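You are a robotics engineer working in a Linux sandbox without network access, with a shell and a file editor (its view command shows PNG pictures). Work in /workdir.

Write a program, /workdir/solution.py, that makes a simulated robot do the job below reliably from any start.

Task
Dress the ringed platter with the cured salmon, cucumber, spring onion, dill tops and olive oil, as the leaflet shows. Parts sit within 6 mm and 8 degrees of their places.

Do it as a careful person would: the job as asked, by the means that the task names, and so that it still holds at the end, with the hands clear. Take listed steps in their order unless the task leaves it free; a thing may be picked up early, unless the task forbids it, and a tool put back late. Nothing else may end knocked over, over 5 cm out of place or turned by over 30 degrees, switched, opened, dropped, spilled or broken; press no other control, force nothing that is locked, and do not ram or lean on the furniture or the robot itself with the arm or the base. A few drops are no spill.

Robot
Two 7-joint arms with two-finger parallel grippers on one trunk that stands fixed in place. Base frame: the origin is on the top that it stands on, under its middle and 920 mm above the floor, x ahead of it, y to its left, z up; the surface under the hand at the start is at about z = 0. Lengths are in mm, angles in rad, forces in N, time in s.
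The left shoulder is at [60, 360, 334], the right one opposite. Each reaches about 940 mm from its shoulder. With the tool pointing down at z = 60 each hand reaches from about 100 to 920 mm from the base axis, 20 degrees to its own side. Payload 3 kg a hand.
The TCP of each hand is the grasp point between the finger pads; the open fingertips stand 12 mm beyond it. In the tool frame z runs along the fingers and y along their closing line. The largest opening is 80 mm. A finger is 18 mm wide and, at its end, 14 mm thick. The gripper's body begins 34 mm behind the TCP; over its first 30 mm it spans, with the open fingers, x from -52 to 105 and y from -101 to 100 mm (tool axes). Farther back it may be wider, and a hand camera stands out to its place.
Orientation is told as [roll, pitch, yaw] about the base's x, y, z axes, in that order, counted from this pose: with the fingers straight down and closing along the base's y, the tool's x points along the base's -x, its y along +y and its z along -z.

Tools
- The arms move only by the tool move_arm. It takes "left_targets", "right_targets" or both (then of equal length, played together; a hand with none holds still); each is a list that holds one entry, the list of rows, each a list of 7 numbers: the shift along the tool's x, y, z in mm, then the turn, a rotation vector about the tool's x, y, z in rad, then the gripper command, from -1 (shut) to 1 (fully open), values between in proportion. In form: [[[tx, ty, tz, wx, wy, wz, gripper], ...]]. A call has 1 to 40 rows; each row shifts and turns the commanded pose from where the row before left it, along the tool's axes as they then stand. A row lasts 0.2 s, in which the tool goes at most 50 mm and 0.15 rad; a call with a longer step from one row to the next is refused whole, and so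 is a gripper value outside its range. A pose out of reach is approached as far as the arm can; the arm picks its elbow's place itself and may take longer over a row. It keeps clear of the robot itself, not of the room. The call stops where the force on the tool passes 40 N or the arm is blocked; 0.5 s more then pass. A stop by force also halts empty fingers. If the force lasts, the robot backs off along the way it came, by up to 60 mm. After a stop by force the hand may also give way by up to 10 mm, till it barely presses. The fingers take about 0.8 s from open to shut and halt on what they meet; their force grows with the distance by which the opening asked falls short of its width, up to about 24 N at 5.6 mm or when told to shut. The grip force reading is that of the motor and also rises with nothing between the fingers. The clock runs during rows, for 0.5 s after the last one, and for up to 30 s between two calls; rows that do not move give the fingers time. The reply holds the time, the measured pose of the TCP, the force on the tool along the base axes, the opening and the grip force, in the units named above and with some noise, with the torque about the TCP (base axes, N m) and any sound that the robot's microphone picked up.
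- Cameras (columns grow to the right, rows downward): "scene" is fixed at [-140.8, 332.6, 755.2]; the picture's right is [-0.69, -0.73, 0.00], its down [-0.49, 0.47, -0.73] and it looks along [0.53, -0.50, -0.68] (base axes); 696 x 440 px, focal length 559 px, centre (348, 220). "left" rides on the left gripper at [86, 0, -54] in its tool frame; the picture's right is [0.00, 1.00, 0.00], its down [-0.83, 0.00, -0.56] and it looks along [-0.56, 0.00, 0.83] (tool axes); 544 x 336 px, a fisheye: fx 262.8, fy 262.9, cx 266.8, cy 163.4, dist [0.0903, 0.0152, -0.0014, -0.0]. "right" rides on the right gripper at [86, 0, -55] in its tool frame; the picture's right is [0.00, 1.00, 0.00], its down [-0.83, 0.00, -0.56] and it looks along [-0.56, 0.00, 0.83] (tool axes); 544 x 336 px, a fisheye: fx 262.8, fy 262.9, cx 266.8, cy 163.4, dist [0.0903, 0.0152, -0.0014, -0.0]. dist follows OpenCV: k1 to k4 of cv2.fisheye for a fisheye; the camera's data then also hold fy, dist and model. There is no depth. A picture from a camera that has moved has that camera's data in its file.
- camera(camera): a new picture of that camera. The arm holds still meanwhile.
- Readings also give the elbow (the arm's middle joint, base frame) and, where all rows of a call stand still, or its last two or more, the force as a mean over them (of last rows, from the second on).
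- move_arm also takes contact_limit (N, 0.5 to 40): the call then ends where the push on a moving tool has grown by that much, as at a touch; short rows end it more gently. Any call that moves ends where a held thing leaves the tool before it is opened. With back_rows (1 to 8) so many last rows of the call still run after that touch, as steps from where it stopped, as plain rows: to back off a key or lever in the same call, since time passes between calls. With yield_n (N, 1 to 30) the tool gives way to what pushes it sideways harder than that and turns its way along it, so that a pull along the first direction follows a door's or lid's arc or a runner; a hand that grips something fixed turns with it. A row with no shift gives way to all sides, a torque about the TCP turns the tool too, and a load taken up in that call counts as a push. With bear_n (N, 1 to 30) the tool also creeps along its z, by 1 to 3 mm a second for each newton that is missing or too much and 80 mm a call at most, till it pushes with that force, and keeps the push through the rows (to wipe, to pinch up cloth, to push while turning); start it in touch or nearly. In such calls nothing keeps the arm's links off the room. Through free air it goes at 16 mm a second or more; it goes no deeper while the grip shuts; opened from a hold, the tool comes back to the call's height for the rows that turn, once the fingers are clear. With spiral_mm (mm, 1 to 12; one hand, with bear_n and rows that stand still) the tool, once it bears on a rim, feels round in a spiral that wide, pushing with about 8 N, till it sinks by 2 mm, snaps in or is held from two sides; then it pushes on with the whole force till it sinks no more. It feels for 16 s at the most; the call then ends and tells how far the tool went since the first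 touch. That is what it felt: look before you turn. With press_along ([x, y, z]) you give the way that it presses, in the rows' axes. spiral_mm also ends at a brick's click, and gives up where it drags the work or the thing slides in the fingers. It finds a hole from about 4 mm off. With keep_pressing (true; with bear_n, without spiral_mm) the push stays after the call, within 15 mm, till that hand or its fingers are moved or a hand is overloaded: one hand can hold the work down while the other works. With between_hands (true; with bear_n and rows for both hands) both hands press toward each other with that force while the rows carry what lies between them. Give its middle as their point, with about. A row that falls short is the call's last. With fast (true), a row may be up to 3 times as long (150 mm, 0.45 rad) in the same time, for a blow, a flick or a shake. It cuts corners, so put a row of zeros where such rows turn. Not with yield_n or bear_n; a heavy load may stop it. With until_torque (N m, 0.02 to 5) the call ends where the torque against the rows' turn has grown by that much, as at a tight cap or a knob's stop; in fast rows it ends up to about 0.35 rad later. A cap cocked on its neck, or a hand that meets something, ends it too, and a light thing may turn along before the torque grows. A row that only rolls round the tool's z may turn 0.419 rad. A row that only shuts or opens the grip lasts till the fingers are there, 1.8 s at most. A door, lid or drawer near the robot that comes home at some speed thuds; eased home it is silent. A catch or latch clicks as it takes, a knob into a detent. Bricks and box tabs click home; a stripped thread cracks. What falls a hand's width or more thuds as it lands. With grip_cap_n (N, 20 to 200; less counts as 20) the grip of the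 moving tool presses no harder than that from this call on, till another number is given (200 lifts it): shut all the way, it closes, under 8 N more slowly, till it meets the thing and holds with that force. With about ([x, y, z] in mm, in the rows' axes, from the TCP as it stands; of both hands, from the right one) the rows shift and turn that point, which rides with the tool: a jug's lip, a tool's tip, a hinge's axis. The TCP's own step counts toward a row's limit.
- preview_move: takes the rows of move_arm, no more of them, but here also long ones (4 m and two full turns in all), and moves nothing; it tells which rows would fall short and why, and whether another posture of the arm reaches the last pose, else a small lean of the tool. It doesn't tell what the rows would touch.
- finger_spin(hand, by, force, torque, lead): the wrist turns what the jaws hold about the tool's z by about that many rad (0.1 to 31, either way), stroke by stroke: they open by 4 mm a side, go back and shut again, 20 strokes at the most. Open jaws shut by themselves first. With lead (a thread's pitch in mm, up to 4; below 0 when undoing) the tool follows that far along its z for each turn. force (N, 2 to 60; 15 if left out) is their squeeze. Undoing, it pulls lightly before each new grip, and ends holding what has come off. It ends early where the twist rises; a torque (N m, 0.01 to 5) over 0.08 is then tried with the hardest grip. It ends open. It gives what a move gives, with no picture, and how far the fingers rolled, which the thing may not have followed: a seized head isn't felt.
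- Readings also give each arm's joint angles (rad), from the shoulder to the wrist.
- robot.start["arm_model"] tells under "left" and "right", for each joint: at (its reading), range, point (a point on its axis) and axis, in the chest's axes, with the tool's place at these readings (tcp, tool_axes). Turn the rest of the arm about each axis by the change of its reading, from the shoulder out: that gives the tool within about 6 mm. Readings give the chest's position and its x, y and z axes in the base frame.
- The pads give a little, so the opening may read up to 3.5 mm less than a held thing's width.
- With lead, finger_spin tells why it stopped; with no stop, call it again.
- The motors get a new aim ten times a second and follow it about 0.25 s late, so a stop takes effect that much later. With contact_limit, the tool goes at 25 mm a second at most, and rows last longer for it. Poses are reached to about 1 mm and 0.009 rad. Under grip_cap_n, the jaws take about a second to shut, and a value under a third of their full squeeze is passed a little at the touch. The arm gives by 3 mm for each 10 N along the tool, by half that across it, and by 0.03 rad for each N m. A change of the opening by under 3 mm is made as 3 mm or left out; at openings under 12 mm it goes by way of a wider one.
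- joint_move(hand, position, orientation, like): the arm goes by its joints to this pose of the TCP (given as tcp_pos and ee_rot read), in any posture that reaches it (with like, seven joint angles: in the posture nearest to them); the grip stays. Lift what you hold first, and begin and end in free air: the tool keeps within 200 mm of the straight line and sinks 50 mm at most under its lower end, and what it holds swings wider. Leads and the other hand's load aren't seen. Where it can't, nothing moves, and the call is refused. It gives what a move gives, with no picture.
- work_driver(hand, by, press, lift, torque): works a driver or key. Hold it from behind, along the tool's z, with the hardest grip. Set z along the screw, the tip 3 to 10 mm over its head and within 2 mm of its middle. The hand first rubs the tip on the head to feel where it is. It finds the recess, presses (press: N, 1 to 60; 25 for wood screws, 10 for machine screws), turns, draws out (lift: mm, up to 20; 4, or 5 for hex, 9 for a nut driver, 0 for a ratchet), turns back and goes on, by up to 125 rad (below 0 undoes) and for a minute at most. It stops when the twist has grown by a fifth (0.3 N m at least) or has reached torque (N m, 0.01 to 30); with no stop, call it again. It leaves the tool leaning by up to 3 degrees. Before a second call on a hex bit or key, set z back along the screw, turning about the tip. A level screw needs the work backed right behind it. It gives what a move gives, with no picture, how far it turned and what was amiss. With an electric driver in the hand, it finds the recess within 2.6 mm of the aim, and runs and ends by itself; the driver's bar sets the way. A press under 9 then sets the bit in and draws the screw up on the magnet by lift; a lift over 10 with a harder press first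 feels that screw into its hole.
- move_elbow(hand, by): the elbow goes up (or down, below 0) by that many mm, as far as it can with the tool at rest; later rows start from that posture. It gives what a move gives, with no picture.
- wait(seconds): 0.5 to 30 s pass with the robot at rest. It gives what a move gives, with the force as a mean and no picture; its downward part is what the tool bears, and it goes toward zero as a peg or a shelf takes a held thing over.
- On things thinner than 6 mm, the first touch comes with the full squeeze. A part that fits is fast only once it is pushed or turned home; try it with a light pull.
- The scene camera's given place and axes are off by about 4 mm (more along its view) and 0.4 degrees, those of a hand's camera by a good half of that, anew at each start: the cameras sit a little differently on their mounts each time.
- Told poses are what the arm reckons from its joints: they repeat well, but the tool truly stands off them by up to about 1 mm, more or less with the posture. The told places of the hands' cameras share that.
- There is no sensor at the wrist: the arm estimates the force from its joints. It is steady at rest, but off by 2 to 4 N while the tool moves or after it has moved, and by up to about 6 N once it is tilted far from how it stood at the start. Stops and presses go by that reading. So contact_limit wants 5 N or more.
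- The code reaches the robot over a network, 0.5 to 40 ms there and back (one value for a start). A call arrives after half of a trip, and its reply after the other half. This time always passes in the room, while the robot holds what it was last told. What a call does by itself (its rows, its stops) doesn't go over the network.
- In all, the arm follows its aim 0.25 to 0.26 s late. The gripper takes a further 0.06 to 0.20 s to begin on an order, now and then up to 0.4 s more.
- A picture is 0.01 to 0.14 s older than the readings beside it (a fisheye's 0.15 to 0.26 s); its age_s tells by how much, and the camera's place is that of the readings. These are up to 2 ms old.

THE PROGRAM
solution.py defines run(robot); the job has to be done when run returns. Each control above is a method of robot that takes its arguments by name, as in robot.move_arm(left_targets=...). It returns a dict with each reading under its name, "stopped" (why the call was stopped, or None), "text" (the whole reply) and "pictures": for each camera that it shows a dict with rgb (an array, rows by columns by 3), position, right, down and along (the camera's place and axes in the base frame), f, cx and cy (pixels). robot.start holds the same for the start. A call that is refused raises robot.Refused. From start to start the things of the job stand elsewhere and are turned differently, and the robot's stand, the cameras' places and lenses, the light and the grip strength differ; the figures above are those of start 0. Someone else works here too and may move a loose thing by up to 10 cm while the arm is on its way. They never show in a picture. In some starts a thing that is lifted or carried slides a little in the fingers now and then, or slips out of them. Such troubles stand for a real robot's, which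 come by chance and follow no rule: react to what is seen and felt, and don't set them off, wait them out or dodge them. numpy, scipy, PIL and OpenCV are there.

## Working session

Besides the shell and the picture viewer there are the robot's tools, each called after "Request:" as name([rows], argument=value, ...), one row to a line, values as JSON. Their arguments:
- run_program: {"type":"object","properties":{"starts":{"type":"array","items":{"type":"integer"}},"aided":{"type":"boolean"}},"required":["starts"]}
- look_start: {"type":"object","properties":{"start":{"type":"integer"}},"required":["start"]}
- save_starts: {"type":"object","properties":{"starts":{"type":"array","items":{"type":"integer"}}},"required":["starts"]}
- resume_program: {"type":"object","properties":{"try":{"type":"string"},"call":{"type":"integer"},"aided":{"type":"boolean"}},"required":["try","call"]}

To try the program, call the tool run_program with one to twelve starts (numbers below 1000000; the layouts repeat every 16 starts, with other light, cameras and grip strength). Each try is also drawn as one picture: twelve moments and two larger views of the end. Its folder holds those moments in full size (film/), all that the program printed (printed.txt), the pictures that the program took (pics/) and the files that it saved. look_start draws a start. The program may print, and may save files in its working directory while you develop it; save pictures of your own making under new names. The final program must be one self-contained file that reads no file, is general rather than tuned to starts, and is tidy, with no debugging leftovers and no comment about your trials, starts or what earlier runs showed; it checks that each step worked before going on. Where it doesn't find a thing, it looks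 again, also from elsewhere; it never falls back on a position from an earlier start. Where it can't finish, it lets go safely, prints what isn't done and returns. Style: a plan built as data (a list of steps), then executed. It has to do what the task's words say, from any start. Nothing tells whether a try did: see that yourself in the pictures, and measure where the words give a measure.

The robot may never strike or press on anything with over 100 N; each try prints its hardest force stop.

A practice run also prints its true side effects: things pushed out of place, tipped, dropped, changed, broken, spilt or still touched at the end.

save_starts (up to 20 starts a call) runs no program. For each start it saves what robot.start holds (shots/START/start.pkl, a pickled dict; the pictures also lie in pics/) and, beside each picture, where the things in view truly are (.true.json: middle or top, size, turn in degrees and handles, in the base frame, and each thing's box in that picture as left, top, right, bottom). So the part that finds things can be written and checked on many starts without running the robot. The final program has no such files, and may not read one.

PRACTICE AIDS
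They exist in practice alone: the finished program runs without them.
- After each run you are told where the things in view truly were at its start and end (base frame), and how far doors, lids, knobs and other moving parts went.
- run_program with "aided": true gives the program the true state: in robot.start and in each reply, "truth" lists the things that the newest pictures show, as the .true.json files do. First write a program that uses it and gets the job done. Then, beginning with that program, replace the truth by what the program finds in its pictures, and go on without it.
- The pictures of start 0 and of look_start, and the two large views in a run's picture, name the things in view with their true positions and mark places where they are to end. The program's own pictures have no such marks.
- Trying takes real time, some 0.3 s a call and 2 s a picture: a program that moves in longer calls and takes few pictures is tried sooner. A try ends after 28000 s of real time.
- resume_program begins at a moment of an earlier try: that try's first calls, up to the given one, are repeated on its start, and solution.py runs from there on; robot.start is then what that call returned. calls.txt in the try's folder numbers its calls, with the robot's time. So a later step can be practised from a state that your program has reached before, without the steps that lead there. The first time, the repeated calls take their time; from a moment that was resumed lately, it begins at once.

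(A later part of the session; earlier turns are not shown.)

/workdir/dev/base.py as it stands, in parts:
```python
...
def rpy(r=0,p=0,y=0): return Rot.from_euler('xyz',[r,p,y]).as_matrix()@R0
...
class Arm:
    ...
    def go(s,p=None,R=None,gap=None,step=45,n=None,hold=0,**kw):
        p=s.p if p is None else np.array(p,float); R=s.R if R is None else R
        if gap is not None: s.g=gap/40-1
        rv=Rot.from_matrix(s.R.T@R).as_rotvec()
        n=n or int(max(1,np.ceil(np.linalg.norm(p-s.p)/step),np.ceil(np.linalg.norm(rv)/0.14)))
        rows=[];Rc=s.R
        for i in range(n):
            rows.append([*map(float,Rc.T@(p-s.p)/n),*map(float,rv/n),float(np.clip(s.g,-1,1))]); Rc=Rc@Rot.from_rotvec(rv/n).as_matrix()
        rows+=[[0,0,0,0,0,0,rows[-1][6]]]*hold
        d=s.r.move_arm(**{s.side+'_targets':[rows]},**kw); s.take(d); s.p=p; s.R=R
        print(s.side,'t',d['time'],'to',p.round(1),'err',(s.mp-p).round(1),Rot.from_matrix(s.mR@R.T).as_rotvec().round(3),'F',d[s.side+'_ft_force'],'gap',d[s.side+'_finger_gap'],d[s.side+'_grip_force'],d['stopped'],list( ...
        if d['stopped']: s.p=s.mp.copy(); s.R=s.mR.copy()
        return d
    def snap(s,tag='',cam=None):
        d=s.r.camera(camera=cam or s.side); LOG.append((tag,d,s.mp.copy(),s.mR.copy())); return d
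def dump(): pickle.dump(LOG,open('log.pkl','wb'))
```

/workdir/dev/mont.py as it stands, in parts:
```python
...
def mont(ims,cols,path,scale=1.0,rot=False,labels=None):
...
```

```bash
cd /workdir/dev; cat > cam.py <<'E'
import numpy as np, cv2
class View:
    def __init__(s,p):
        s.rgb=np.asarray(p['rgb']); s.pos=np.array(p['position'],float)
        s.R=np.array([p['right'],p['down'],p['along']],float)
        s.f=np.array([p['f'],p.get('fy',p['f'])]); s.c=np.array([p['cx'],p['cy']]); s.k=p.get('dist')
    def project(s,P):
        q=(np.asarray(P,float)-s.pos)@s.R.T
        if s.k is None: return q[...,:2]/q[...,2:]*s.f+s.c
        r=np.maximum(np.hypot(q[...,0],q[...,1]),1e-9); t=np.arctan2(r,q[...,2]); t2=t*t;k=s.k
        return q[...,:2]*(t*(1+t2*(k[0]+t2*(k[1]+t2*(k[2]+t2*k[3]))))/r)[...,None]*s.f+s.c
    def rays(s,uv):
        m=(np.asarray(uv,float)-s.c)/s.f; d=np.maximum(np.linalg.norm(m,axis=-1),1e-9)
        if s.k is None: t=np.arctan(d)
        else:
            T=np.linspace(0,1.5,3000);t2=T*T;k=s.k; t=np.interp(d,T*(1+t2*(k[0]+t2*(k[1]+t2*(k[2]+t2*k[3])))),T)
        return np.concatenate([m*(np.sin(t)/d)[...,None],np.cos(t)[...,None]],-1)@s.R
    def at(s,uv,z):
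        r=s.rays(uv); return s.pos+r*((z-s.pos[2])/r[...,2])[...,None]
    def plane(s,o,u,v,w,h,res):
        a,b=np.meshgrid((np.arange(w)-w/2)*res,(np.arange(h)-h/2)*res)
        uv=s.project(np.array(o)+a[...,None]*np.array(u)+b[...,None]*np.array(v)).astype(np.float32)
        return cv2.remap(s.rgb,uv[...,0],uv[...,1],cv2.INTER_CUBIC)
    def top(s,o,w,h,res): return s.plane(o,[0,-1,0],[-1,0,0],w,h,res)
E
cat > kin0.py <<'E'
import numpy as np,pickle
from scipy.spatial.transform import Rotation as Rot
from base import rpy
d=pickle.load(open('../shots/0/start.pkl','rb'))
def fk(m,q):
    R=np.eye(3);t=np.array([0,0,334.]);ax=[];pt=[]
    for i in range(7):
        a=np.array(m['axis'][i]);a/=np.linalg.norm(a);p=np.array(m['point'][i]); ax.append(R@a);pt.append(R@p+t)
        S=Rot.from_rotvec(a*(q[i]-m['at'][i])).as_matrix(); t=t+R@(p-S@p);R=R@S
    P=R@m['tcp']+t; ax=np.array(ax);pt=np.array(pt)
    return P,R@np.array(m['tool_axes']).T,np.vstack([np.cross(ax,P-pt).T/1000,ax.T]),ax,pt
def line(m,q,p1,R1,n=40):
    p0,R0=fk(m,q)[:2];rv=Rot.from_matrix(R1@R0.T).as_rotvec();q=np.array(q)
    for i in range(1,n+1):
        p=p0+(p1-p0)*i/n;R=Rot.from_rotvec(rv*i/n).as_matrix()@R0
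        for k in range(3):
            P,S,J=fk(m,q)[:3]; q=q+np.linalg.pinv(J)@np.r_[(p-P)/1000,Rot.from_matrix(R@S.T).as_rotvec()]
    return q
if __name__=='__main__':
    m=d['arm_model']['left']; print(line(m,m['at'],np.array([450,400,350]),rpy()).round(3),line(m,m['at'],np.array([450,300,300]),rpy()).round(3))
    print([x.round(2) for x in fk(m,[0,0,0,0,0,np.pi,0])])
    m=d['arm_model']['right']; q=m['at']
    for p,y in (([400,-360,150],0),([350,-600,300],-.7),([150,-730,350],-1.3)): q=line(m,q,np.array(p),rpy(0,0,y))
    print(q.round(3))
    print([x.round(2) for x in fk(m,[0,0,0,0,0,np.pi,0])][3:])
E
python3 kin0.py; python3 -c "
import pickle;from mont import *;from cam import *
L=pickle.load(open('../runs/003_start0/log.pkl','rb'))
V=[View(list(d['pictures'].values())[0]) for t,d,_,_ in L]
o=[]
for i in (11,17):
    im=V[i].top([350,-220,10],625,625,0.4)
    for k in range(7):
        r=68*(k<6);c=(312.5-r*np.sin(k*np.pi/3)/.4,312.5-r*np.cos(k*np.pi/3)/.4)
        cv2.circle(im,(int(c[0]),int(c[1])),int(29/.4),(255,0,0))
    cv2.circle(im,(312,312),int(115/.4),(255,0,0));o.append(im)
mont(o,2,'../v/a.png')
for s,pts in ((2,[(303,415,0),(303,385,0)]),(7,[(467,157,20),(383,395,0)]),(12,[(216,115,0),(209,25,200),(163,150,0),(199,145,0)])):
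    d=pickle.load(open(f'../shots/{s}/start.pkl','rb'));v=View(d['pictures']['scene'])
    for u,w,z in pts: print(s,v.at([u,w],z))
"
```

```text
[ 0.155 -0.508 -0.233  2.517 -0.125  1.124  0.004] [ 0.257 -0.433 -0.101  2.601 -0.051  0.972  0.194]
[array([148.04, 360.02, 826.95]), array([[-1., -0., -0.],
       [-0.,  1.,  0.],
       [ 0.,  0., -1.]]), array([[ 0.  ,  0.49, -0.  ,  0.18, -0.  , -0.21, -0.  ],
       [-0.09, -0.  , -0.09, -0.  , -0.09,  0.  ,  0.  ],
       [ 0.  , -0.09,  0.  , -0.01,  0.  , -0.09,  0.  ],
       [ 0.  ,  0.  , -0.  ,  0.  , -0.  ,  0.  ,  0.  ],
       [ 0.  ,  1.  , -0.  ,  1.  , -0.  ,  1.  , -0.  ],
       [-1.  ,  0.  , -1.  , -0.  , -1.  ,  0.  ,  1.  ]]), array([[ 0.,  0., -1.],
       [ 0.,  1.,  0.],
       [-0., -0., -1.],
       [ 0.,  1., -0.],
       [-0., -0., -1.],
       [ 0.,  1.,  0.],
       [ 0., -0.,  1.]]), array([[  60.  ,  360.  ,  334.  ],
       [  60.  ,  360.  ,  334.  ],
       [  60.05,  360.03,  650.03],
       [ 142.54,  360.  ,  650.03],
       [  60.03,  360.07, 1034.02],
       [  60.03,  360.07, 1034.02],
       [ 148.01,  359.98,  926.95]])]
[-0.811 -0.598 -0.466  2.54  -0.279  1.162  0.208]
[array([[ 0.,  0.,  1.],
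       [ 0.,  1.,  0.],
       [ 0., -0.,  1.],
       [ 0.,  1., -0.],
       [-0.,  0.,  1.],
       [ 0.,  1., -0.],
       [ 0., -0., -1.]]), array([[  60.  , -360.  ,  334.  ],
       [  60.  , -360.  ,  334.  ],
       [  60.04, -359.99,  650.01],
       [ 142.49, -359.99,  650.07],
       [  60.01, -360.01, 1034.15],
       [  60.01, -360.01, 1034.15],
       [ 147.97, -359.99,  927.22]])]
2 [-3.63301911  4.38948795  0.        ]
2 [50.23626117  7.36381541  0.        ]
7 [ 418.58472022 -357.12656965   20.        ]
7 [ 0.2602658  -0.05871079  0.        ]
12 [395.09427314 659.90993257   0.        ]
12 [446.18337847 812.84694731 200.        ]
12 [222.99528625 521.66499194   0.        ]
12 [310.07045091 507.51035012   0.        ]
```

View /workdir/v/a.png

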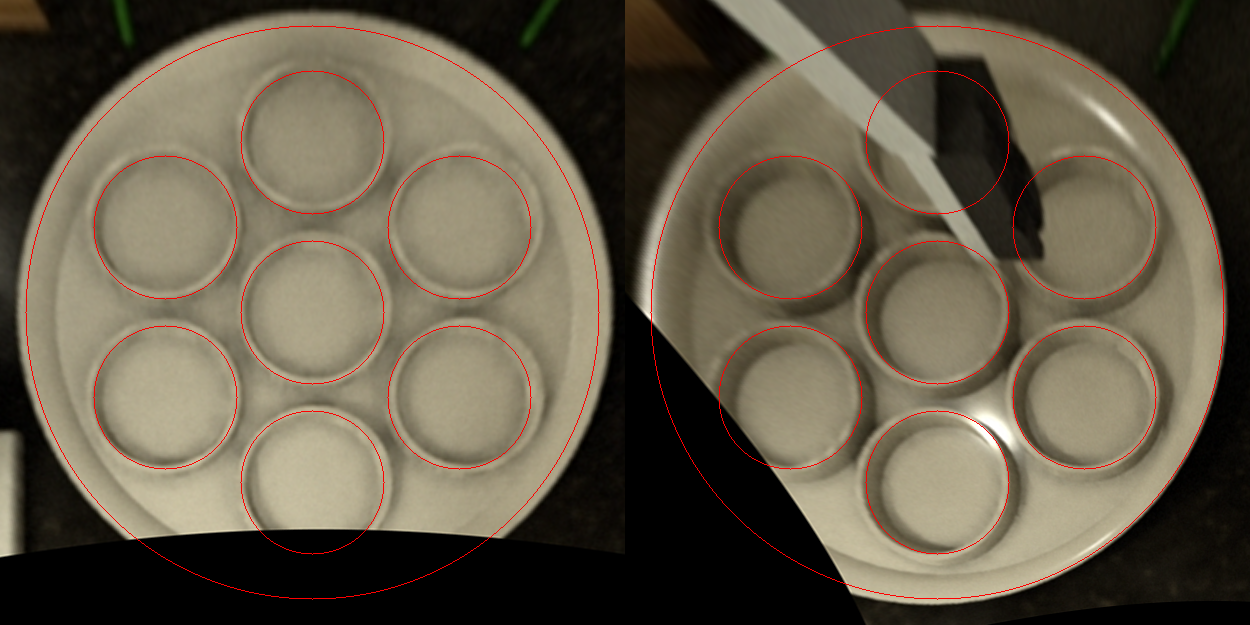

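```bash
cd /workdir; cat dev/base.py > solution.py; cat >> solution.py <<'E'
def tr(d,name,near):
    T=[t for t in d['truth'] if name in t['name']]
    if T:
        t=min(T,key=lambda t:np.linalg.norm(np.array(t['centre'])-near)); print('   TRUTH',t['name'],t['centre'],t['yaw'],t['tilt'],t['foot_top_z']); return t
def extra(d):
    print('   ',[l for l in d['text'].split('\n') if not l.startswith(('left','right_','right joints','chest','time'))])
def run(robot):
    L=Arm(robot,'left'); A=Arm(robot,'right')
    L.go([450,400,350])
    C=np.array([350,-120.]); ring=lambda k:C+68*np.array([np.cos(k*np.pi/3),np.sin(k*np.pi/3)])
    jobs=[('oil',(418.6,-357.1),20,49,C,0,0,4),('cup',(212,95),27,46,ring(0),1.57,0,-4),('curl',(418,63),20,44,ring(3),0,0,4),('salmon',(502,-220),33,28,ring(0),0,0,9),('onion',(499,12),54,10,ring(3),0,0,0)]
    for name,xy,z,w,dst,yaw,yaw2,dz in jobs:
        print('==',name)
        A.go([*xy,130],rpy(0,0,yaw),gap=w+16); t=tr(A.snap(name),name,A.p)
        if t: xy=t['centre'][:2]
        A.go([*xy,z],step=25); A.snap(name)
        for g in (w+2,w-1.2,w-4.5,0): A.go(gap=g)
        A.go([*xy,130]); extra(A.last); tr(A.snap(name),name,A.p)
        A.go([*dst,130],rpy(0,0,yaw2)); A.go([*dst,z+dz+30]); tr(A.snap(name),name,A.p)
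        A.go([*dst,z+dz-6],contact_limit=5,step=3); extra(A.last); tr(A.snap(name),name,A.p)
        A.go(gap=w+10); extra(A.last); A.go([*dst,130]); tr(A.snap(name),name,A.p)
    print('== dill')
    xy=(506,168)
    A.go([*xy,130],rpy(0,0,1.57),gap=45); t=tr(A.snap('dill'),'dill',A.p)
    A.go([*xy,46],step=20); A.snap('dill')
    for g in (30,22,14,0): A.go(gap=g); tr(A.snap('dill'),'dill',A.p)
    A.go([*xy,130]); extra(A.last); tr(A.snap('dill'),'dill',A.p)
    dst=ring(0)
    A.go([*dst,130],rpy(0,0,0)); A.go([*dst,90]); tr(A.snap('dill'),'dill',A.p)
    A.go([*dst,50],contact_limit=5,step=3); extra(A.last); tr(A.snap('dill'),'dill',A.p)
    A.go(gap=45); A.go([*dst,130]); tr(A.snap('dill'),'dill',A.p)
    dump()
E
```

```text
(no output)
```

Request:
run_program(starts=[7], aided=true)

```text
start 7: the program ran to its end; ended at 105 s after 113 calls; force stops 1, the hardest at 53 N; side effects: bites dill0 broken; bites roll2 broken; picture: runs/005_start7/film.png
truly, at the start (base frame, mm): ringed platter middle [350.0, -120.0, 7.0], turned -90.0 degrees; cucumber cup middle [212.0, 159.0, 21.0], turned -90.0 degrees; salmon roll middle [425.0, -298.0, 14.0], turned 92.0 degrees; dill top middle [506.0, 168.0, 41.0], turned -94.0 degrees; cucumber ribbon curl middle [341.0, 154.0, 14.0], turned -17.0 degrees; spring onion brush middle [506.0, 139.0, 37.0], turned -93.0 degrees; cucumber cup middle [212.0, 95.0, 21.0], turned -65.0 degrees; salmon roll middle [498.0, -376.0, 15.0], turned 55.0 degrees; dill top middle [434.0, 158.0, 6.0], turned 5.0 degrees; cucumber ribbon curl middle [418.0, 63.0, 14.0], turned -52.0 degrees; spring onion brush middle [503.0, 76.0, 37.0], turned -93.0 degrees; cucumber cup middle [187.0, -82.0, 13.0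], turned -96.0 degrees; salmon roll middle [502.0, -220.0, 15.0], turned -72.0 degrees; dill top middle [598.0, 103.0, 6.0], turned -131.0 degrees; cucumber ribbon curl middle [175.0, -183.0, 14.0], turned 128.0 degrees; spring onion brush middle [499.0, 12.0, 37.0], turned -93.0 degrees
truly, at the end (base frame, mm): ringed platter middle [350.0, -120.0, 7.0], turned -90.0 degrees; cucumber cup middle [212.0, 159.0, 21.0], turned -90.0 degrees; salmon roll middle [424.0, -297.0, 14.0], turned 90.0 degrees; dill top middle [415.0, -118.0, 52.0], turned 173.0 degrees; cucumber ribbon curl middle [341.0, 154.0, 14.0], turned -17.0 degrees; spring onion brush middle [503.0, 139.0, 37.0], turned -92.0 degrees; cucumber cup middle [418.0, -120.0, 22.0], turned -156.0 degrees; salmon roll middle [498.0, -376.0, 15.0], turned 55.0 degrees; dill top middle [434.0, 158.0, 6.0], turned 5.0 degrees; cucumber ribbon curl middle [281.0, -120.0, 23.0], turned -51.0 degrees; spring onion brush middle [501.0, 75.0, 37.0], turned -91.0 degrees; cucumber cup middle [187.0, -82.0, 13.0], turned -96.0 degrees; salmon roll middle [419.0, -118.0, 33.0], turned -71.0 degrees; dill top middle [598.0, 103.0, 6.0], turned -131.0 degrees; cucumber ribbon curl middle [175.0, -183.0, 14.0], turned 128.0 degrees; spring onion brush middle [280.0, -120.0, 41.0], turned -94.0 degrees
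, 1.6, -2.2] gap 20.2 0.0 None []
   TRUTH spring onion brush [280.0, -120.0, 41.0] -94.0 0 [9.0, 73.0]
== dill
right t 90.6 to [506. 168. 130.] err [ 1.4 -1.6  0.6] [-0.002  0.003 -0.003] F [-0.9, -0.1, -1.4] gap 45.1 0.1 None []
   TRUTH dill top [506.0, 168.0, 41.0] -94.0 3 [4.0, 78.0]
right t 92.2 to [506. 168.  46.] err [ 1.6 -1.   0.9] [ 0.     0.002 -0.006] F [1.1, 1.0, -1.0] gap 45.1 0.1 None []
right t 93.1 to [506. 168.  46.] err [ 1.5 -0.9  1. ] [ 0.     0.    -0.006] F [1.2, 1.0, -1.0] gap 30.2 0.1 None []
   TRUTH dill top [506.0, 168.0, 41.0] -94.0 3 [4.0, 78.0]
right t 94.1 to [506. 168.  46.] err [ 1.5 -0.9  0.9] [ 0.     0.    -0.006] F [1.2, 1.0, -1.1] gap 22.1 0.1 None []
   TRUTH dill top [506.0, 168.0, 41.0] -94.0 3 [4.0, 78.0]
right t 95.1 to [506. 168.  46.] err [ 1.7 -0.9  1.2] [ 0.     0.    -0.006] F [1.1, 0.6, -0.1] gap 9.7 10.7 None []
   TRUTH dill top [503.0, 168.0, 45.0] -93.0 6 [7.0, 83.0]
right t 96.1 to [506. 168.  46.] err [ 1.7 -0.9  1.1] [-0.    -0.002 -0.006] F [-0.2, 0.5, -1.4] gap 7.3 21.2 None []
   TRUTH dill top [505.0, 168.0, 46.0] -93.0 4 [9.0, 83.0]
right t 97.1 to [506. 168. 130.] err [ 1.5 -1.5  1.6] [ 0.     0.    -0.006] F [-0.7, 0.1, -0.9] gap 5.7 20.5 None []
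    ['stops so far: 1, the hardest at 53 N']
   TRUTH dill top [506.0, 167.0, 132.0] -93.0 2 [95.0, 168.0]
right t 100.0 to [ 418. -120.  130.] err [ 0.4 -1.   0.5] [ 0.002 -0.003 -0.007] F [0.3, 1.1, -1.3] gap 5.4 21.2 None []
right t 100.8 to [ 418. -120.   90.] err [ 0.1 -0.3  0.1] [-0.    -0.004 -0.003] F [-1.4, 0.3, 0.6] gap 5.4 21.1 None []
   TRUTH dill top [418.0, -118.0, 89.0] 178.0 2 [53.0, 126.0]
right t 102.6 to [ 418. -120.   50.] err [ 1.  -1.2 29.4] [-0.    -0.002 -0.003] F [-1.4, 0.5, -1.7] gap 5.4 20.8 stopped in row 6 (right hand): the force on the tool changed by as much as was asked; the commanded pose now lies on the row's line, as far along as the tool got []
    ['stops so far: 1, the hardest at 53 N', "stopped in row 6 (right hand): the force on the tool changed by as much as was asked; the commanded pose now lies on the row's line, as far along as the tool got"]
   TRUTH dill top [420.0, -119.0, 79.0] 178.0 1 [43.0, 116.0]
right t 104.0 to [ 419.  -121.2   79.4] err [-0.5  0.1 -0.1] [-0.    -0.002  0.   ] F [-0.7, 0.5, -2.5] gap 45.4 0.0 None []
right t 105.0 to [ 418. -120.  130.] err [-1.1  0.1  0. ] [ 0.002 -0.002  0.   ] F [-1.2, 2.4, -1.3] gap 45.4 0.0 None []
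   TRUTH dill top [415.0, -118.0, 52.0] 173.0 6 [15.0, 90.0]
```

```bash
cd /workdir; sed 's/^right t [0-9.]* //; s/\] \[[^]]*\] F/] F/; s/ None \[\]//; s/  */ /g' runs/005_start7/printed.txt | cut -c1-300 | head -118
```

```text
left t 2.5 to [450. 400. 350.] err [ 0.6 -0.8 0.2] F [-1.4, 1.3, 0.1] gap 79.9 0.2
== oil
to [ 418.6 -357.1 130. ] err [-0.4 0.5 -0.1] F [0.3, 0.5, -0.8] gap 65.1 0.1
to [ 418.6 -357.1 20. ] err [ 0.1 -0.1 13.5] F [-1.0, 1.3, -1.3] gap 65.1 0.0 stopped in row 5 (right hand): the force on the tool passed its limit at 53 N (the readings are from after the stop); the commanded pose is now the measured one []
to [ 418.7 -357.2 33.5] err [0. 0. 0.] F [-1.1, 1.1, -1.3] gap 51.0 0.0
to [ 418.7 -357.2 33.5] err [0. 0. 0.] F [-1.0, 1.2, -1.2] gap 48.1 0.1
to [ 418.7 -357.2 33.5] err [0. 0. 0.] F [-1.1, 1.2, -1.2] gap 47.5 20.0
to [ 418.7 -357.2 33.5] err [0. 0. 0.] F [-1.0, 1.4, -1.1] gap 47.5 20.4
to [ 418.6 -357.1 130. ] err [-0.2 -0.1 0.7] F [-1.2, 1.3, -0.3] gap 47.5 20.2
 ['stops so far: 1, the hardest at 53 N']
to [ 350. -120. 130.] err [-0.4 0.2 -0.2] F [0.1, -0.6, -0.3] gap 47.5 19.9
to [ 350. -120. 54.] err [0.2 0.2 0.1] F [-0.8, 0.6, -1.2] gap 47.5 20.3
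to [ 350. -120. 18.] err [-0.4 -0.1 24.1] F [0.4, 0.2, -0.6] gap 47.5 19.9 stopped in row 6 (right hand): the force on the tool changed by as much as was asked; the commanded pose now lies on the row's line, as far along as the tool got []
 ['stops so far: 1, the hardest at 53 N', "stopped in row 6 (right hand): the force on the tool changed by as much as was asked; the commanded pose now lies on the row's line, as far along as the tool got"]
to [ 349.6 -120.1 42.1] err [ 0.1 0. -0.1] F [0.4, 0.2, -0.4] gap 59.4 0.0
 ['stops so far: 1, the hardest at 53 N']
to [ 350. -120. 130.] err [ 0. -0.6 -0.1] F [0.3, 1.6, -1.7] gap 59.4 0.0
== cup
to [212. 95. 130.] err [0.4 0.6 0.1] F [-0.9, -2.0, -1.1] gap 62.4 0.0
 TRUTH cucumber cup [212.0, 95.0, 21.0] -65.0 0 [8.0, 34.0]
to [212. 95. 27.] err [ 1.5 0.3 -0.4] F [-0.8, -0.3, -2.3] gap 62.4 0.1
to [212. 95. 27.] err [ 1.4 0.3 -0.3] F [-0.7, -0.3, -2.2] gap 48.6 0.0
to [212. 95. 27.] err [ 1.5 0.3 -0.3] F [-0.6, -0.2, -2.2] gap 45.9 3.1
to [212. 95. 27.] err [ 1.5 0.3 -0.3] F [-0.7, -0.2, -2.2] gap 44.6 12.4
to [212. 95. 27.] err [ 1.5 0.3 -0.3] F [-0.7, -0.2, -2.2] gap 44.0 19.3
to [212. 95. 130.] err [1. 0.4 0.2] F [0.8, 1.6, -2.5] gap 44.0 19.8
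 ['stops so far: 1, the hardest at 53 N']
 TRUTH cucumber cup [212.0, 95.0, 125.0] -66.0 0 [112.0, 138.0]
to [ 418. -120. 130.] err [-0.2 -0.5 -0.2] F [0.0, 1.2, -1.3] gap 44.0 20.1
to [ 418. -120. 53.] err [0.4 0.1 0.3] F [-0.4, 1.1, 0.7] gap 44.0 19.5
 TRUTH cucumber cup [417.0, -120.0, 47.0] -155.0 0 [34.0, 61.0]
to [ 418. -120. 17.] err [ 0.8 -0.3 10.9] F [0.4, 1.6, -1.0] gap 44.0 19.3 stopped in row 10 (right hand): the force on the tool changed by as much as was asked; the commanded pose now lies on the row's line, as far along as the tool got []
 ['stops so far: 1, the hardest at 53 N', "stopped in row 10 (right hand): the force on the tool changed by as much as was asked; the commanded pose now lies on the row's line, as far along as the tool got"]
 TRUTH cucumber cup [418.0, -120.0, 22.0] -156.0 0 [9.0, 35.0]
to [ 418.8 -120.3 27.9] err [ 0.1 0. -0.1] F [0.6, 1.5, -1.1] gap 55.9 0.1
 ['stops so far: 1, the hardest at 53 N']
to [ 418. -120. 130.] err [-1. 0.5 0.1] F [-1.2, -0.9, -4.1] gap 55.9 0.1
 TRUTH cucumber cup [418.0, -120.0, 22.0] -156.0 0 [9.0, 35.0]
== curl
to [418. 63. 130.] err [-0.5 0.7 -0.3] F [-2.9, -1.0, -0.9] gap 59.9 0.1
 TRUTH cucumber ribbon curl [418.0, 63.0, 14.0] -52.0 0 [0.0, 27.0]
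to [418. 63. 20.] err [-0.5 0.1 -0.6] F [-0.3, 0.0, 0.1] gap 59.9 0.1
to [418. 63. 20.] err [-0.7 0. -0.7] F [-0.3, 0.0, -0.1] gap 45.9 0.0
to [418. 63. 20.] err [-0.7 -0.1 -0.7] F [-0.3, -0.1, 0.0] gap 44.3 5.0
to [418. 63. 20.] err [-0.7 -0.1 -0.7] F [-0.3, 0.1, 0.0] gap 43.5 11.4
to [418. 63. 20.] err [-0.7 -0.1 -0.6] F [-0.1, -0.1, 0.1] gap 42.9 19.7
to [418. 63. 130.] err [-1.2 0.4 -0.2] F [0.0, 2.4, -0.8] gap 42.9 20.2
 ['stops so far: 1, the hardest at 53 N']
 TRUTH cucumber ribbon curl [418.0, 64.0, 124.0] -51.0 0 [110.0, 138.0]
to [ 282. -120. 130.] err [-0.1 -0. -0.4] F [0.8, -0.2, -0.8] gap 42.9 19.6
to [ 282. -120. 54.] err [-0.9 -0.6 0.3] F [-0.2, -0.6, -1.5] gap 42.9 19.2
 TRUTH cucumber ribbon curl [282.0, -120.0, 48.0] -51.0 0 [35.0, 62.0]
to [ 282. -120. 18.] err [-0.9 -0.2 10.6] F [0.2, -0.3, -0.7] gap 42.9 19.4 stopped in row 10 (right hand): the force on the tool changed by as much as was asked; the commanded pose now lies on the row's line, as far along as the tool got []
 ['stops so far: 1, the hardest at 53 N', "stopped in row 10 (right hand): the force on the tool changed by as much as was asked; the commanded pose now lies on the row's line, as far along as the tool got"]
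 TRUTH cucumber ribbon curl [282.0, -120.0, 23.0] -51.0 0 [9.0, 36.0]
to [ 281.1 -120.2 28.6] err [0. 0. 0.] F [0.2, -0.2, -0.4] gap 53.7 0.1
 ['stops so far: 1, the hardest at 53 N']
to [ 282. -120. 130.] err [-0.2 0.3 -0.3] F [0.4, -1.0, -0.4] gap 53.7 0.1
 TRUTH cucumber ribbon curl [282.0, -120.0, 23.0] -51.0 0 [9.0, 36.0]
== salmon
to [ 502. -220. 130.] err [ 0.5 0. -0.5] F [0.7, 1.4, 0.3] gap 43.7 0.0
 TRUTH salmon roll [502.0, -220.0, 15.0] -72.0 0 [0.0, 30.0]
to [ 502. -220. 33.] err [0.3 0.2 0.4] F [-0.6, 0.1, -0.6] gap 43.7 0.1
to [ 502. -220. 33.] err [0.2 0.1 0.4] F [-1.3, -0.5, 0.2] gap 29.7 0.0
to [ 502. -220. 33.] err [0.3 0.2 0.5] F [-1.3, -0.3, 1.2] gap 25.7 2.4
to [ 502. -220. 33.] err [0.1 0.2 0.6] F [-2.1, -0.7, 0.2] gap 24.3 3.5
to [ 502. -220. 33.] err [0.2 0.3 0.9] F [-2.0, -0.6, 1.3] gap 18.1 19.9
to [ 502. -220. 130.] err [-0.4 0.1 0.6] F [-2.3, -0.9, -1.2] gap 16.5 15.3
 ['stops so far: 1, the hardest at 53 N']
 TRUTH salmon roll [501.0, -219.0, 112.0] -72.0 0 [97.0, 127.0]
to [ 418. -120. 130.] err [-0.3 1. -0.1] F [0.8, 1.8, -1.3] gap 16.5 15.3
to [ 418. -120. 72.] err [0.5 0.4 0.2] F [-1.2, 1.4, -1.7] gap 16.5 14.7
 TRUTH salmon roll [418.0, -119.0, 53.0] -72.0 0 [38.0, 68.0]
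to [ 418. -120. 36.] err [-0.1 0.2 15.6] F [-0.2, 0.0, 0.6] gap 16.5 15.2 stopped in row 9 (right hand): the force on the tool changed by as much as was asked; the commanded pose now lies on the row's line, as far along as the tool got []
 ['stops so far: 1, the hardest at 53 N', "stopped in row 9 (right hand): the force on the tool changed by as much as was asked; the commanded pose now lies on the row's line, as far along as the tool got"]
 TRUTH salmon roll [417.0, -119.0, 33.0] -72.0 0 [18.0, 48.0]
to [ 417.9 -119.8 51.6] err [-0.1 0. -0.1] F [0.1, 0.2, -0.3] gap 38.3 0.1
 ['stops so far: 1, the hardest at 53 N']
to [ 418. -120. 130.] err [ 0. 0.1 -0.1] F [-0.4, 1.6, -2.0] gap 38.3 0.1
 TRUTH salmon roll [417.0, -119.0, 33.0] -72.0 0 [18.0, 48.0]
== onion
to [499. 12. 130.] err [0.3 0.3 0.8] F [1.5, 0.7, -0.5] gap 26.5 0.0
 TRUTH spring onion brush [499.0, 12.0, 37.0] -93.0 0 [5.0, 69.0]
to [499. 12. 54.] err [0.6 0.3 0.1] F [-0.5, -0.8, -1.4] gap 26.5 0.1
to [499. 12. 54.] err [0.5 0.3 0.1] F [-0.4, -0.8, -1.6] gap 12.4 0.3
to [499. 12. 54.] err [0.5 0.3 0.1] F [-0.5, -0.8, -1.4] gap 12.4 11.7
to [499. 12. 54.] err [0.5 0.3 0.1] F [-0.5, -0.7, -1.4] gap 12.4 20.9
to [499. 12. 54.] err [0.5 0.3 0.1] F [-0.5, -0.8, -1.4] gap 12.4 20.8
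to [499. 12. 130.] err [ 0. -0.3 0.4] F [-0.7, -0.4, -2.1] gap 12.4 20.7
 ['stops so far: 1, the hardest at 53 N']
 TRUTH spring onion brush [498.0, 11.0, 113.0] -94.0 1 [81.0, 146.0]
to [ 282. -120. 130.] err [ 0.1 -0.4 -0.2] F [0.6, -1.2, -1.9] gap 12.4 21.2
to [ 282. -120. 84.] err [-0.2 0.6 0.3] F [-0.1, -1.3, -2.0] gap 12.4 21.4
 TRUTH spring onion brush [281.0, -119.0, 67.0] -94.0 1 [35.0, 99.0]
to [ 282. -120. 48.] err [-0.4 0.7 9.7] F [-0.3, 0.0, -1.2] gap 12.2 20.7 stopped in row 11 (right hand): the force on the tool changed by as much as was asked; the commanded pose now lies on the row's line, as far along as the tool got []
 ['stops so far: 1, the hardest at 53 N', "stopped in row 11 (right hand): the force on the tool changed by as much as was asked; the commanded pose now lies on the row's line, as far along as the tool got"]
 TRUTH spring onion brush [281.0, -120.0, 41.0] -94.0 1 [9.0, 73.0]
to [ 281.6 -119.3 57.7] err [ 0. 0. -0.1] F [-0.2, 0.0, -1.2] gap 20.2 0.0
 ['stops so far: 1, the hardest at 53 N']
to [ 282. -120. 130.] err [ 0. -0.4 -0.2] F [0.6, 1.6, -2.2] gap 20.2 0.0
 TRUTH spring onion brush [280.0, -120.0, 41.0] -94.0 0 [9.0, 73.0]
== dill
to [506. 168. 130.] err [ 1.4 -1.6 0.6] F [-0.9, -0.1, -1.4] gap 45.1 0.1
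 TRUTH dill top [506.0, 168.0, 41.0] -94.0 3 [4.0, 78.0]
to [506. 168. 46.] err [ 1.6 -1. 0.9] F [1.1, 1.0, -1.0] gap 45.1 0.1
to [506. 168. 46.] err [ 1.5 -0.9 1. ] F [1.2, 1.0, -1.0] gap 30.2 0.1
 TRUTH dill top [506.0, 168.0, 41.0] -94.0 3 [4.0, 78.0]
to [506. 168. 46.] err [ 1.5 -0.9 0.9] F [1.2, 1.0, -1.1] gap 22.1 0.1
 TRUTH dill top [506.0, 168.0, 41.0] -94.0 3 [4.0, 78.0]
to [506. 168. 46.] err [ 1.7 -0.9 1.2] F [1.1, 0.6, -0.1] gap 9.7 10.7
 TRUTH dill top [503.0, 168.0, 45.0] -93.0 6 [7.0, 83.0]
to [506. 168. 46.] err [ 1.7 -0.9 1.1] F [-0.2, 0.5, -1.4] gap 7.3 21.2
 TRUTH dill top [505.0, 168.0, 46.0] -93.0 4 [9.0, 83.0]
to [506. 168. 130.] err [ 1.5 -1.5 1.6] F [-0.7, 0.1, -0.9] gap 5.7 20.5
 ['stops so far: 1, the hardest at 53 N']
 TRUTH dill top [506.0, 167.0, 132.0] -93.0 2 [95.0, 168.0]
to [ 418. -120. 130.] err [ 0.4 -1. 0.5] F [0.3, 1.1, -1.3] gap 5.4 21.2
to [ 418. -120. 90.] err [ 0.1 -0.3 0.1] F [-1.4, 0.3, 0.6] gap 5.4 21.1
```

```bash
cd /workdir/dev; python3 -c "
import pickle;from mont import *;from cam import *
L=pickle.load(open('../runs/005_start7/log.pkl','rb'))
V=[View(list(d['pictures'].values())[0]) for t,d,_,_ in L]
ix=[1,2,8,19,20,23,26,31,33,34,36,39]
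mont([V[i].rgb[100:,120:420] for i in ix],3,'../v/a.png',1.7,labels=[f'{i} {L[i][0]}' for i in ix])
"
```

```text
(no output)
```

View /workdir/v/a.png

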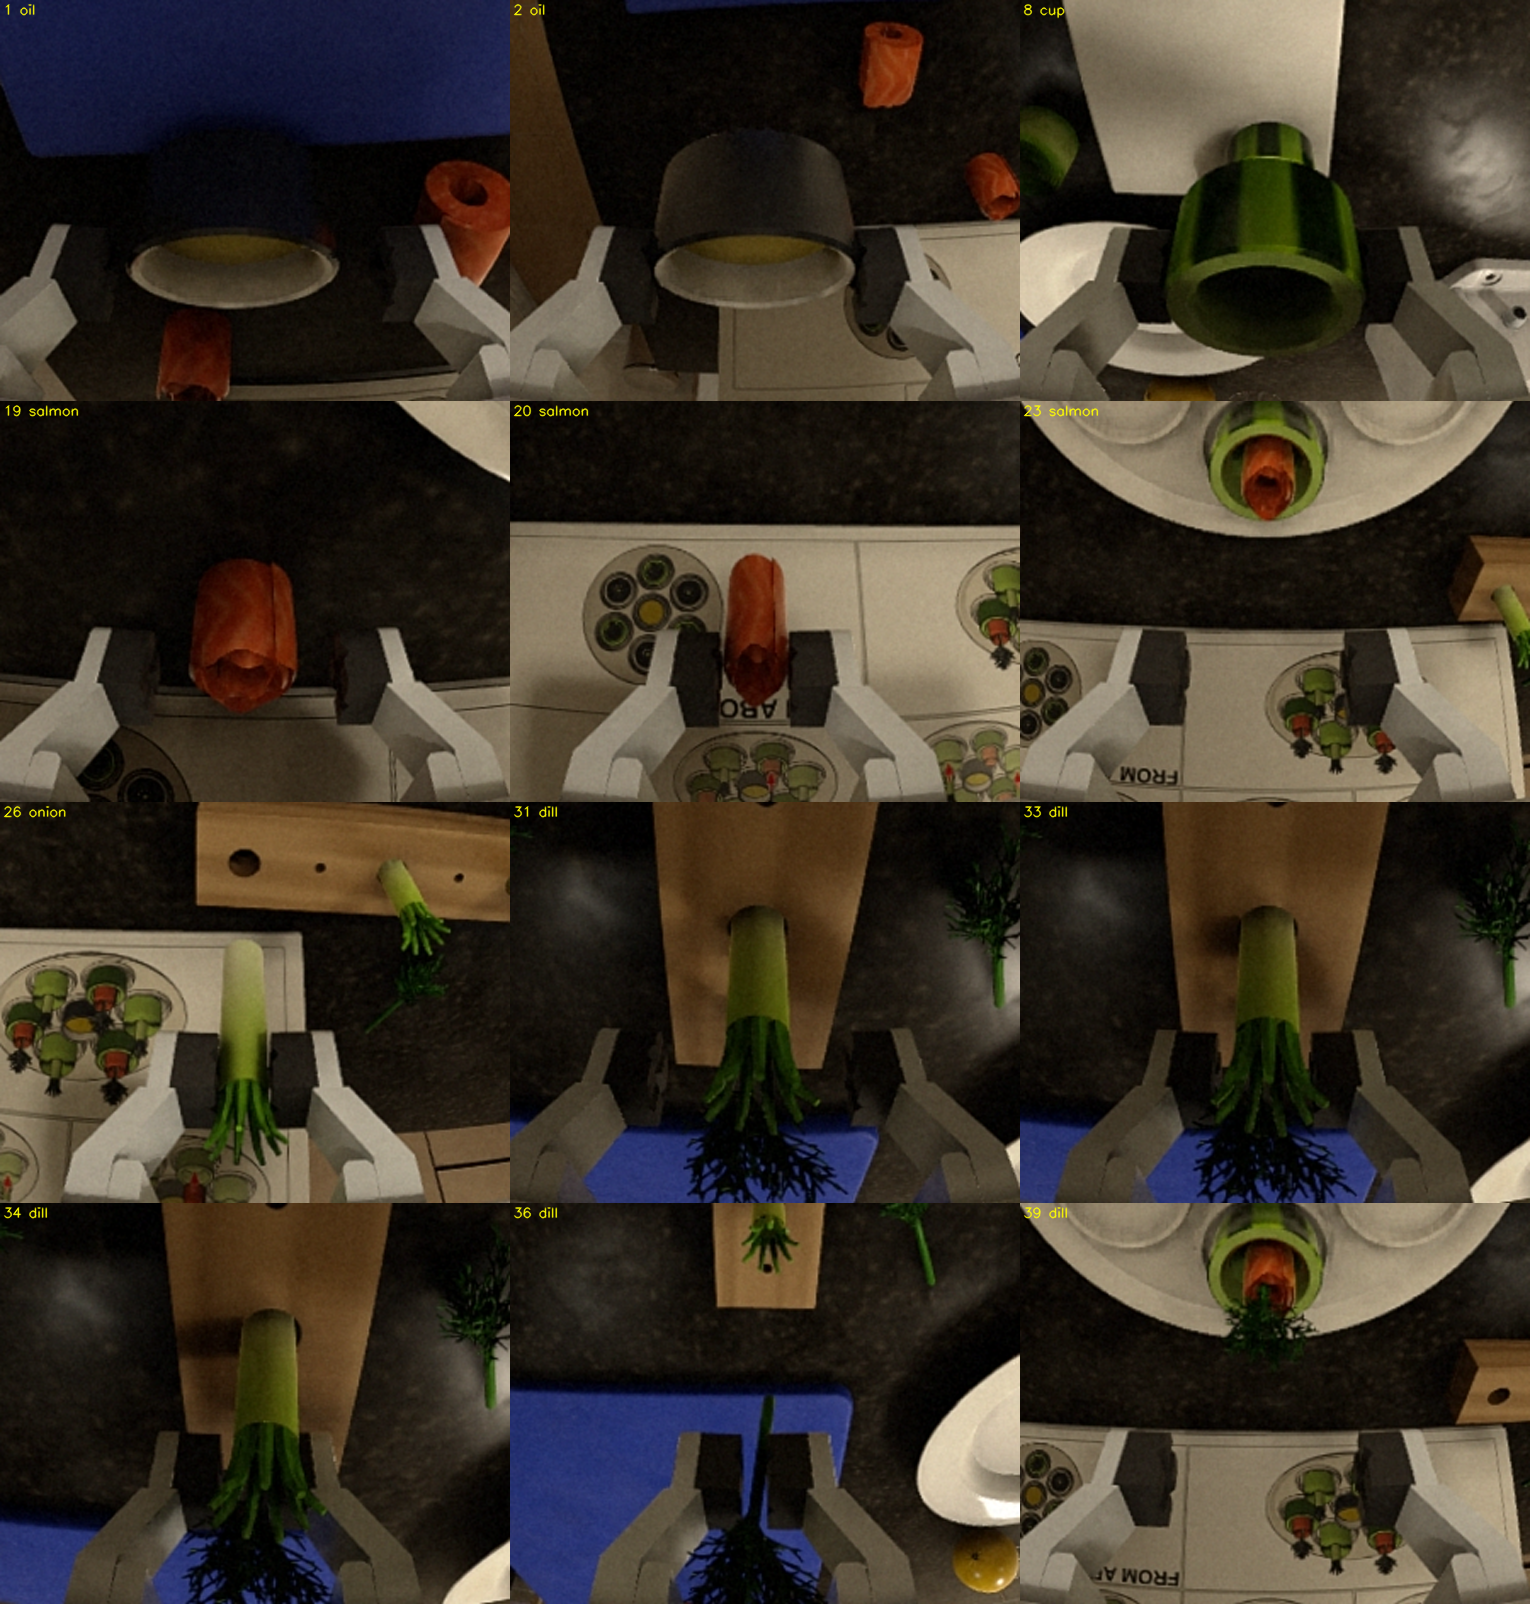

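```bash
cd /workdir/dev; python3 -c "
import pickle;from mont import *;from cam import *
L=pickle.load(open('../runs/003_start0/log.pkl','rb'))
V=[View(list(d['pictures'].values())[0]) for t,d,_,_ in L]
o=[]
for i,c,yaw in ((13,(493,-328),35),(12,(493,-328),35),(10,(493,-328),35),(16,(501,-139),79)):
    a=np.radians(yaw-69);u=[np.cos(a),np.sin(a),0];v=[np.sin(a),-np.cos(a),0]
    im=V[i].plane([*c,5],u,v,660,360,1/6); im=(255*(im/255.)**.55).astype(np.uint8)
    for k in range(-5,6): cv2.line(im,(330+60*k,0),(330+60*k,20),(255,0,0));cv2.circle(im,(330+60*k,180),2,(255,0,0))
    o.append(im); print(V[i].pos)
mont(o,2,'../v/a.png')
"
```

```text
[ 402.2 -328.7  106.5]
[ 378.4 -391.5  115.2]
[ 363.1 -221.   254.5]
[399.1 -27.  160.5]
```

View /workdir/v/a.png

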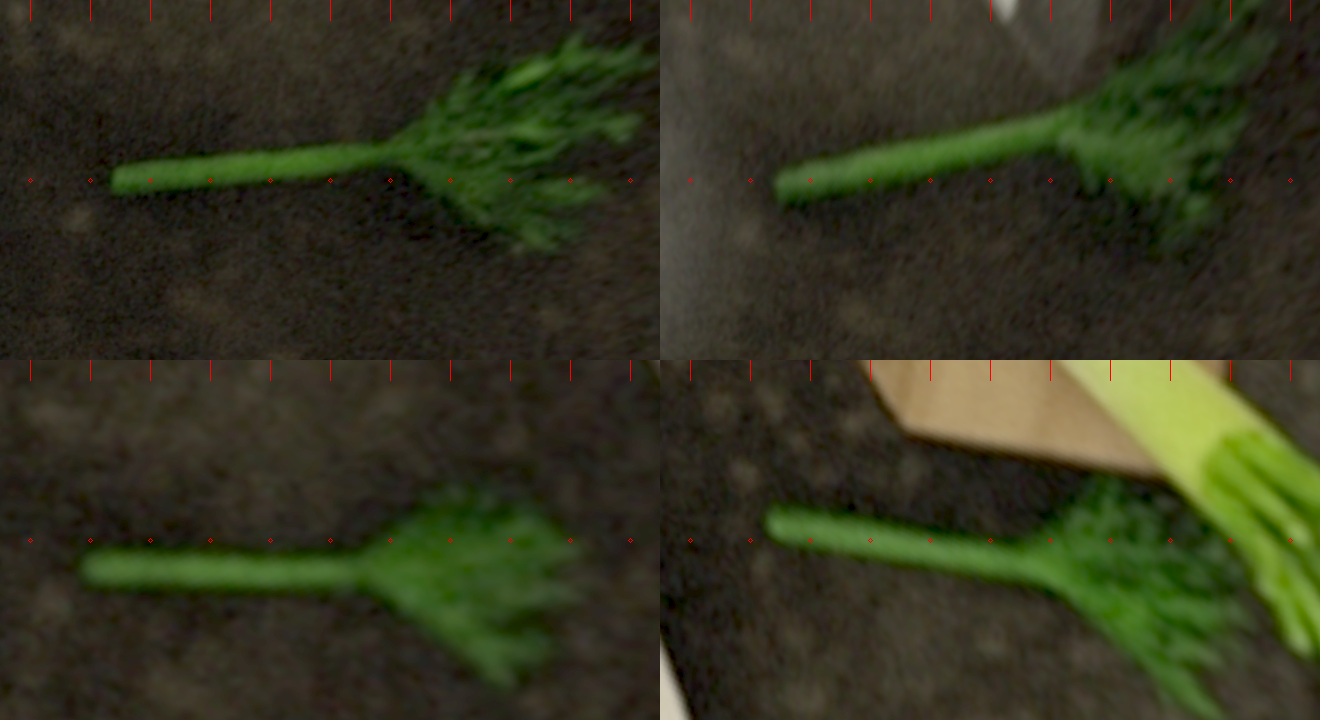

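```bash
cd /workdir; cat >> dev/base.py <<'E'
def tr(d,name,near):
    T=[t for t in d['truth'] if name in t['name']]
    if T:
        t=min(T,key=lambda t:np.linalg.norm(np.array(t['centre'])-near)); print('   TRUTH',t['name'],t['centre'],t['yaw'],t['tilt'],t['foot_top_z'],t['size']); return t
E
python3 - <<'E'
s=open('/workdir/dev/base.py').read()
i=s.index("        print(s.side,'t'"); j=s.index('\n',i)
s=s[:i]+"        if gap is not None or d['stopped'] or kw: print('at',s.mp,'ask',gap,'gap',d[s.side+'_finger_gap'],'Fg',d[s.side+'_grip_force'],d[s.side+'_ft_force'],(d['stopped'] or '')[:90])"+s[j:]
open('/workdir/dev/base.py','w').write(s)
E
cat dev/base.py > solution.py; cat >> solution.py <<'E'
def run(robot):
    L=Arm(robot,'left'); A=Arm(robot,'right')
    for xy,z,asks in (((500,-215),28,(25,)),((490,-288),28,(23,)),((354,-317),36,(21,))):
        print('== salmon')
        A.go([*xy,130],rpy(),gap=40); tr(A.snap(),'salmon',A.p)
        A.go([*xy,z],step=25)
        for g in asks: A.go(gap=g)
        A.go([*xy,130],gap=g); tr(A.snap(),'salmon',A.p)
        A.go([xy[0],xy[1]+100,130],rpy(0,.6,0),gap=g);A.go([*xy,130],rpy(),gap=g); robot.wait(seconds=10); A.go(gap=g); tr(A.snap(),'salmon',A.p)
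        A.go([*xy,z+.5],step=25); A.go(gap=40); A.go([*xy,70]); tr(A.snap(),'salmon',A.p); A.go([*xy,130])
    A.go([400,-400,250])
    for c,yaw,s,z,asks in (((624,143),-67,26,13.5,(14,4)),((418,125),13,26,13.5,(14,2.5)),((403,64),-83,58,16,(33,30,27,24,21,18,15))):
        print('== dill')
        a=np.radians(yaw-69); xy=np.array(c)+(s-36)*np.array([np.cos(a),np.sin(a)]); a=(a+np.pi/2)%np.pi-np.pi/2
        L.go([*xy,130],rpy(0,0,a),gap=40); tr(L.snap(),'dill',L.p)
        L.go([*xy,z],step=25); L.snap()
        for g in asks:
            d=L.go(gap=g); tr(L.snap(),'dill',L.p)
            if d['left_grip_force']>1.2: break
        L.go([*xy,130],gap=g); tr(L.snap(),'dill',L.p)
        L.go([xy[0],xy[1]+100,180],rpy(0,.6,a),gap=g);tr(L.snap(),'dill',L.p);L.go([*xy,130],rpy(0,0,a),gap=g); robot.wait(seconds=10); tr(L.snap(),'dill',L.p)
        L.go([*xy,z+2],step=25); L.go(gap=40); L.go([*xy,60]); tr(L.snap(),'dill',L.p); L.go([*xy,130])
    for g in (20,11,8,7,6,5,4,3,0): t=L.last['time']; L.go(gap=g); print(L.last['time']-t)
    dump()
E
```

```text
(no output)
```

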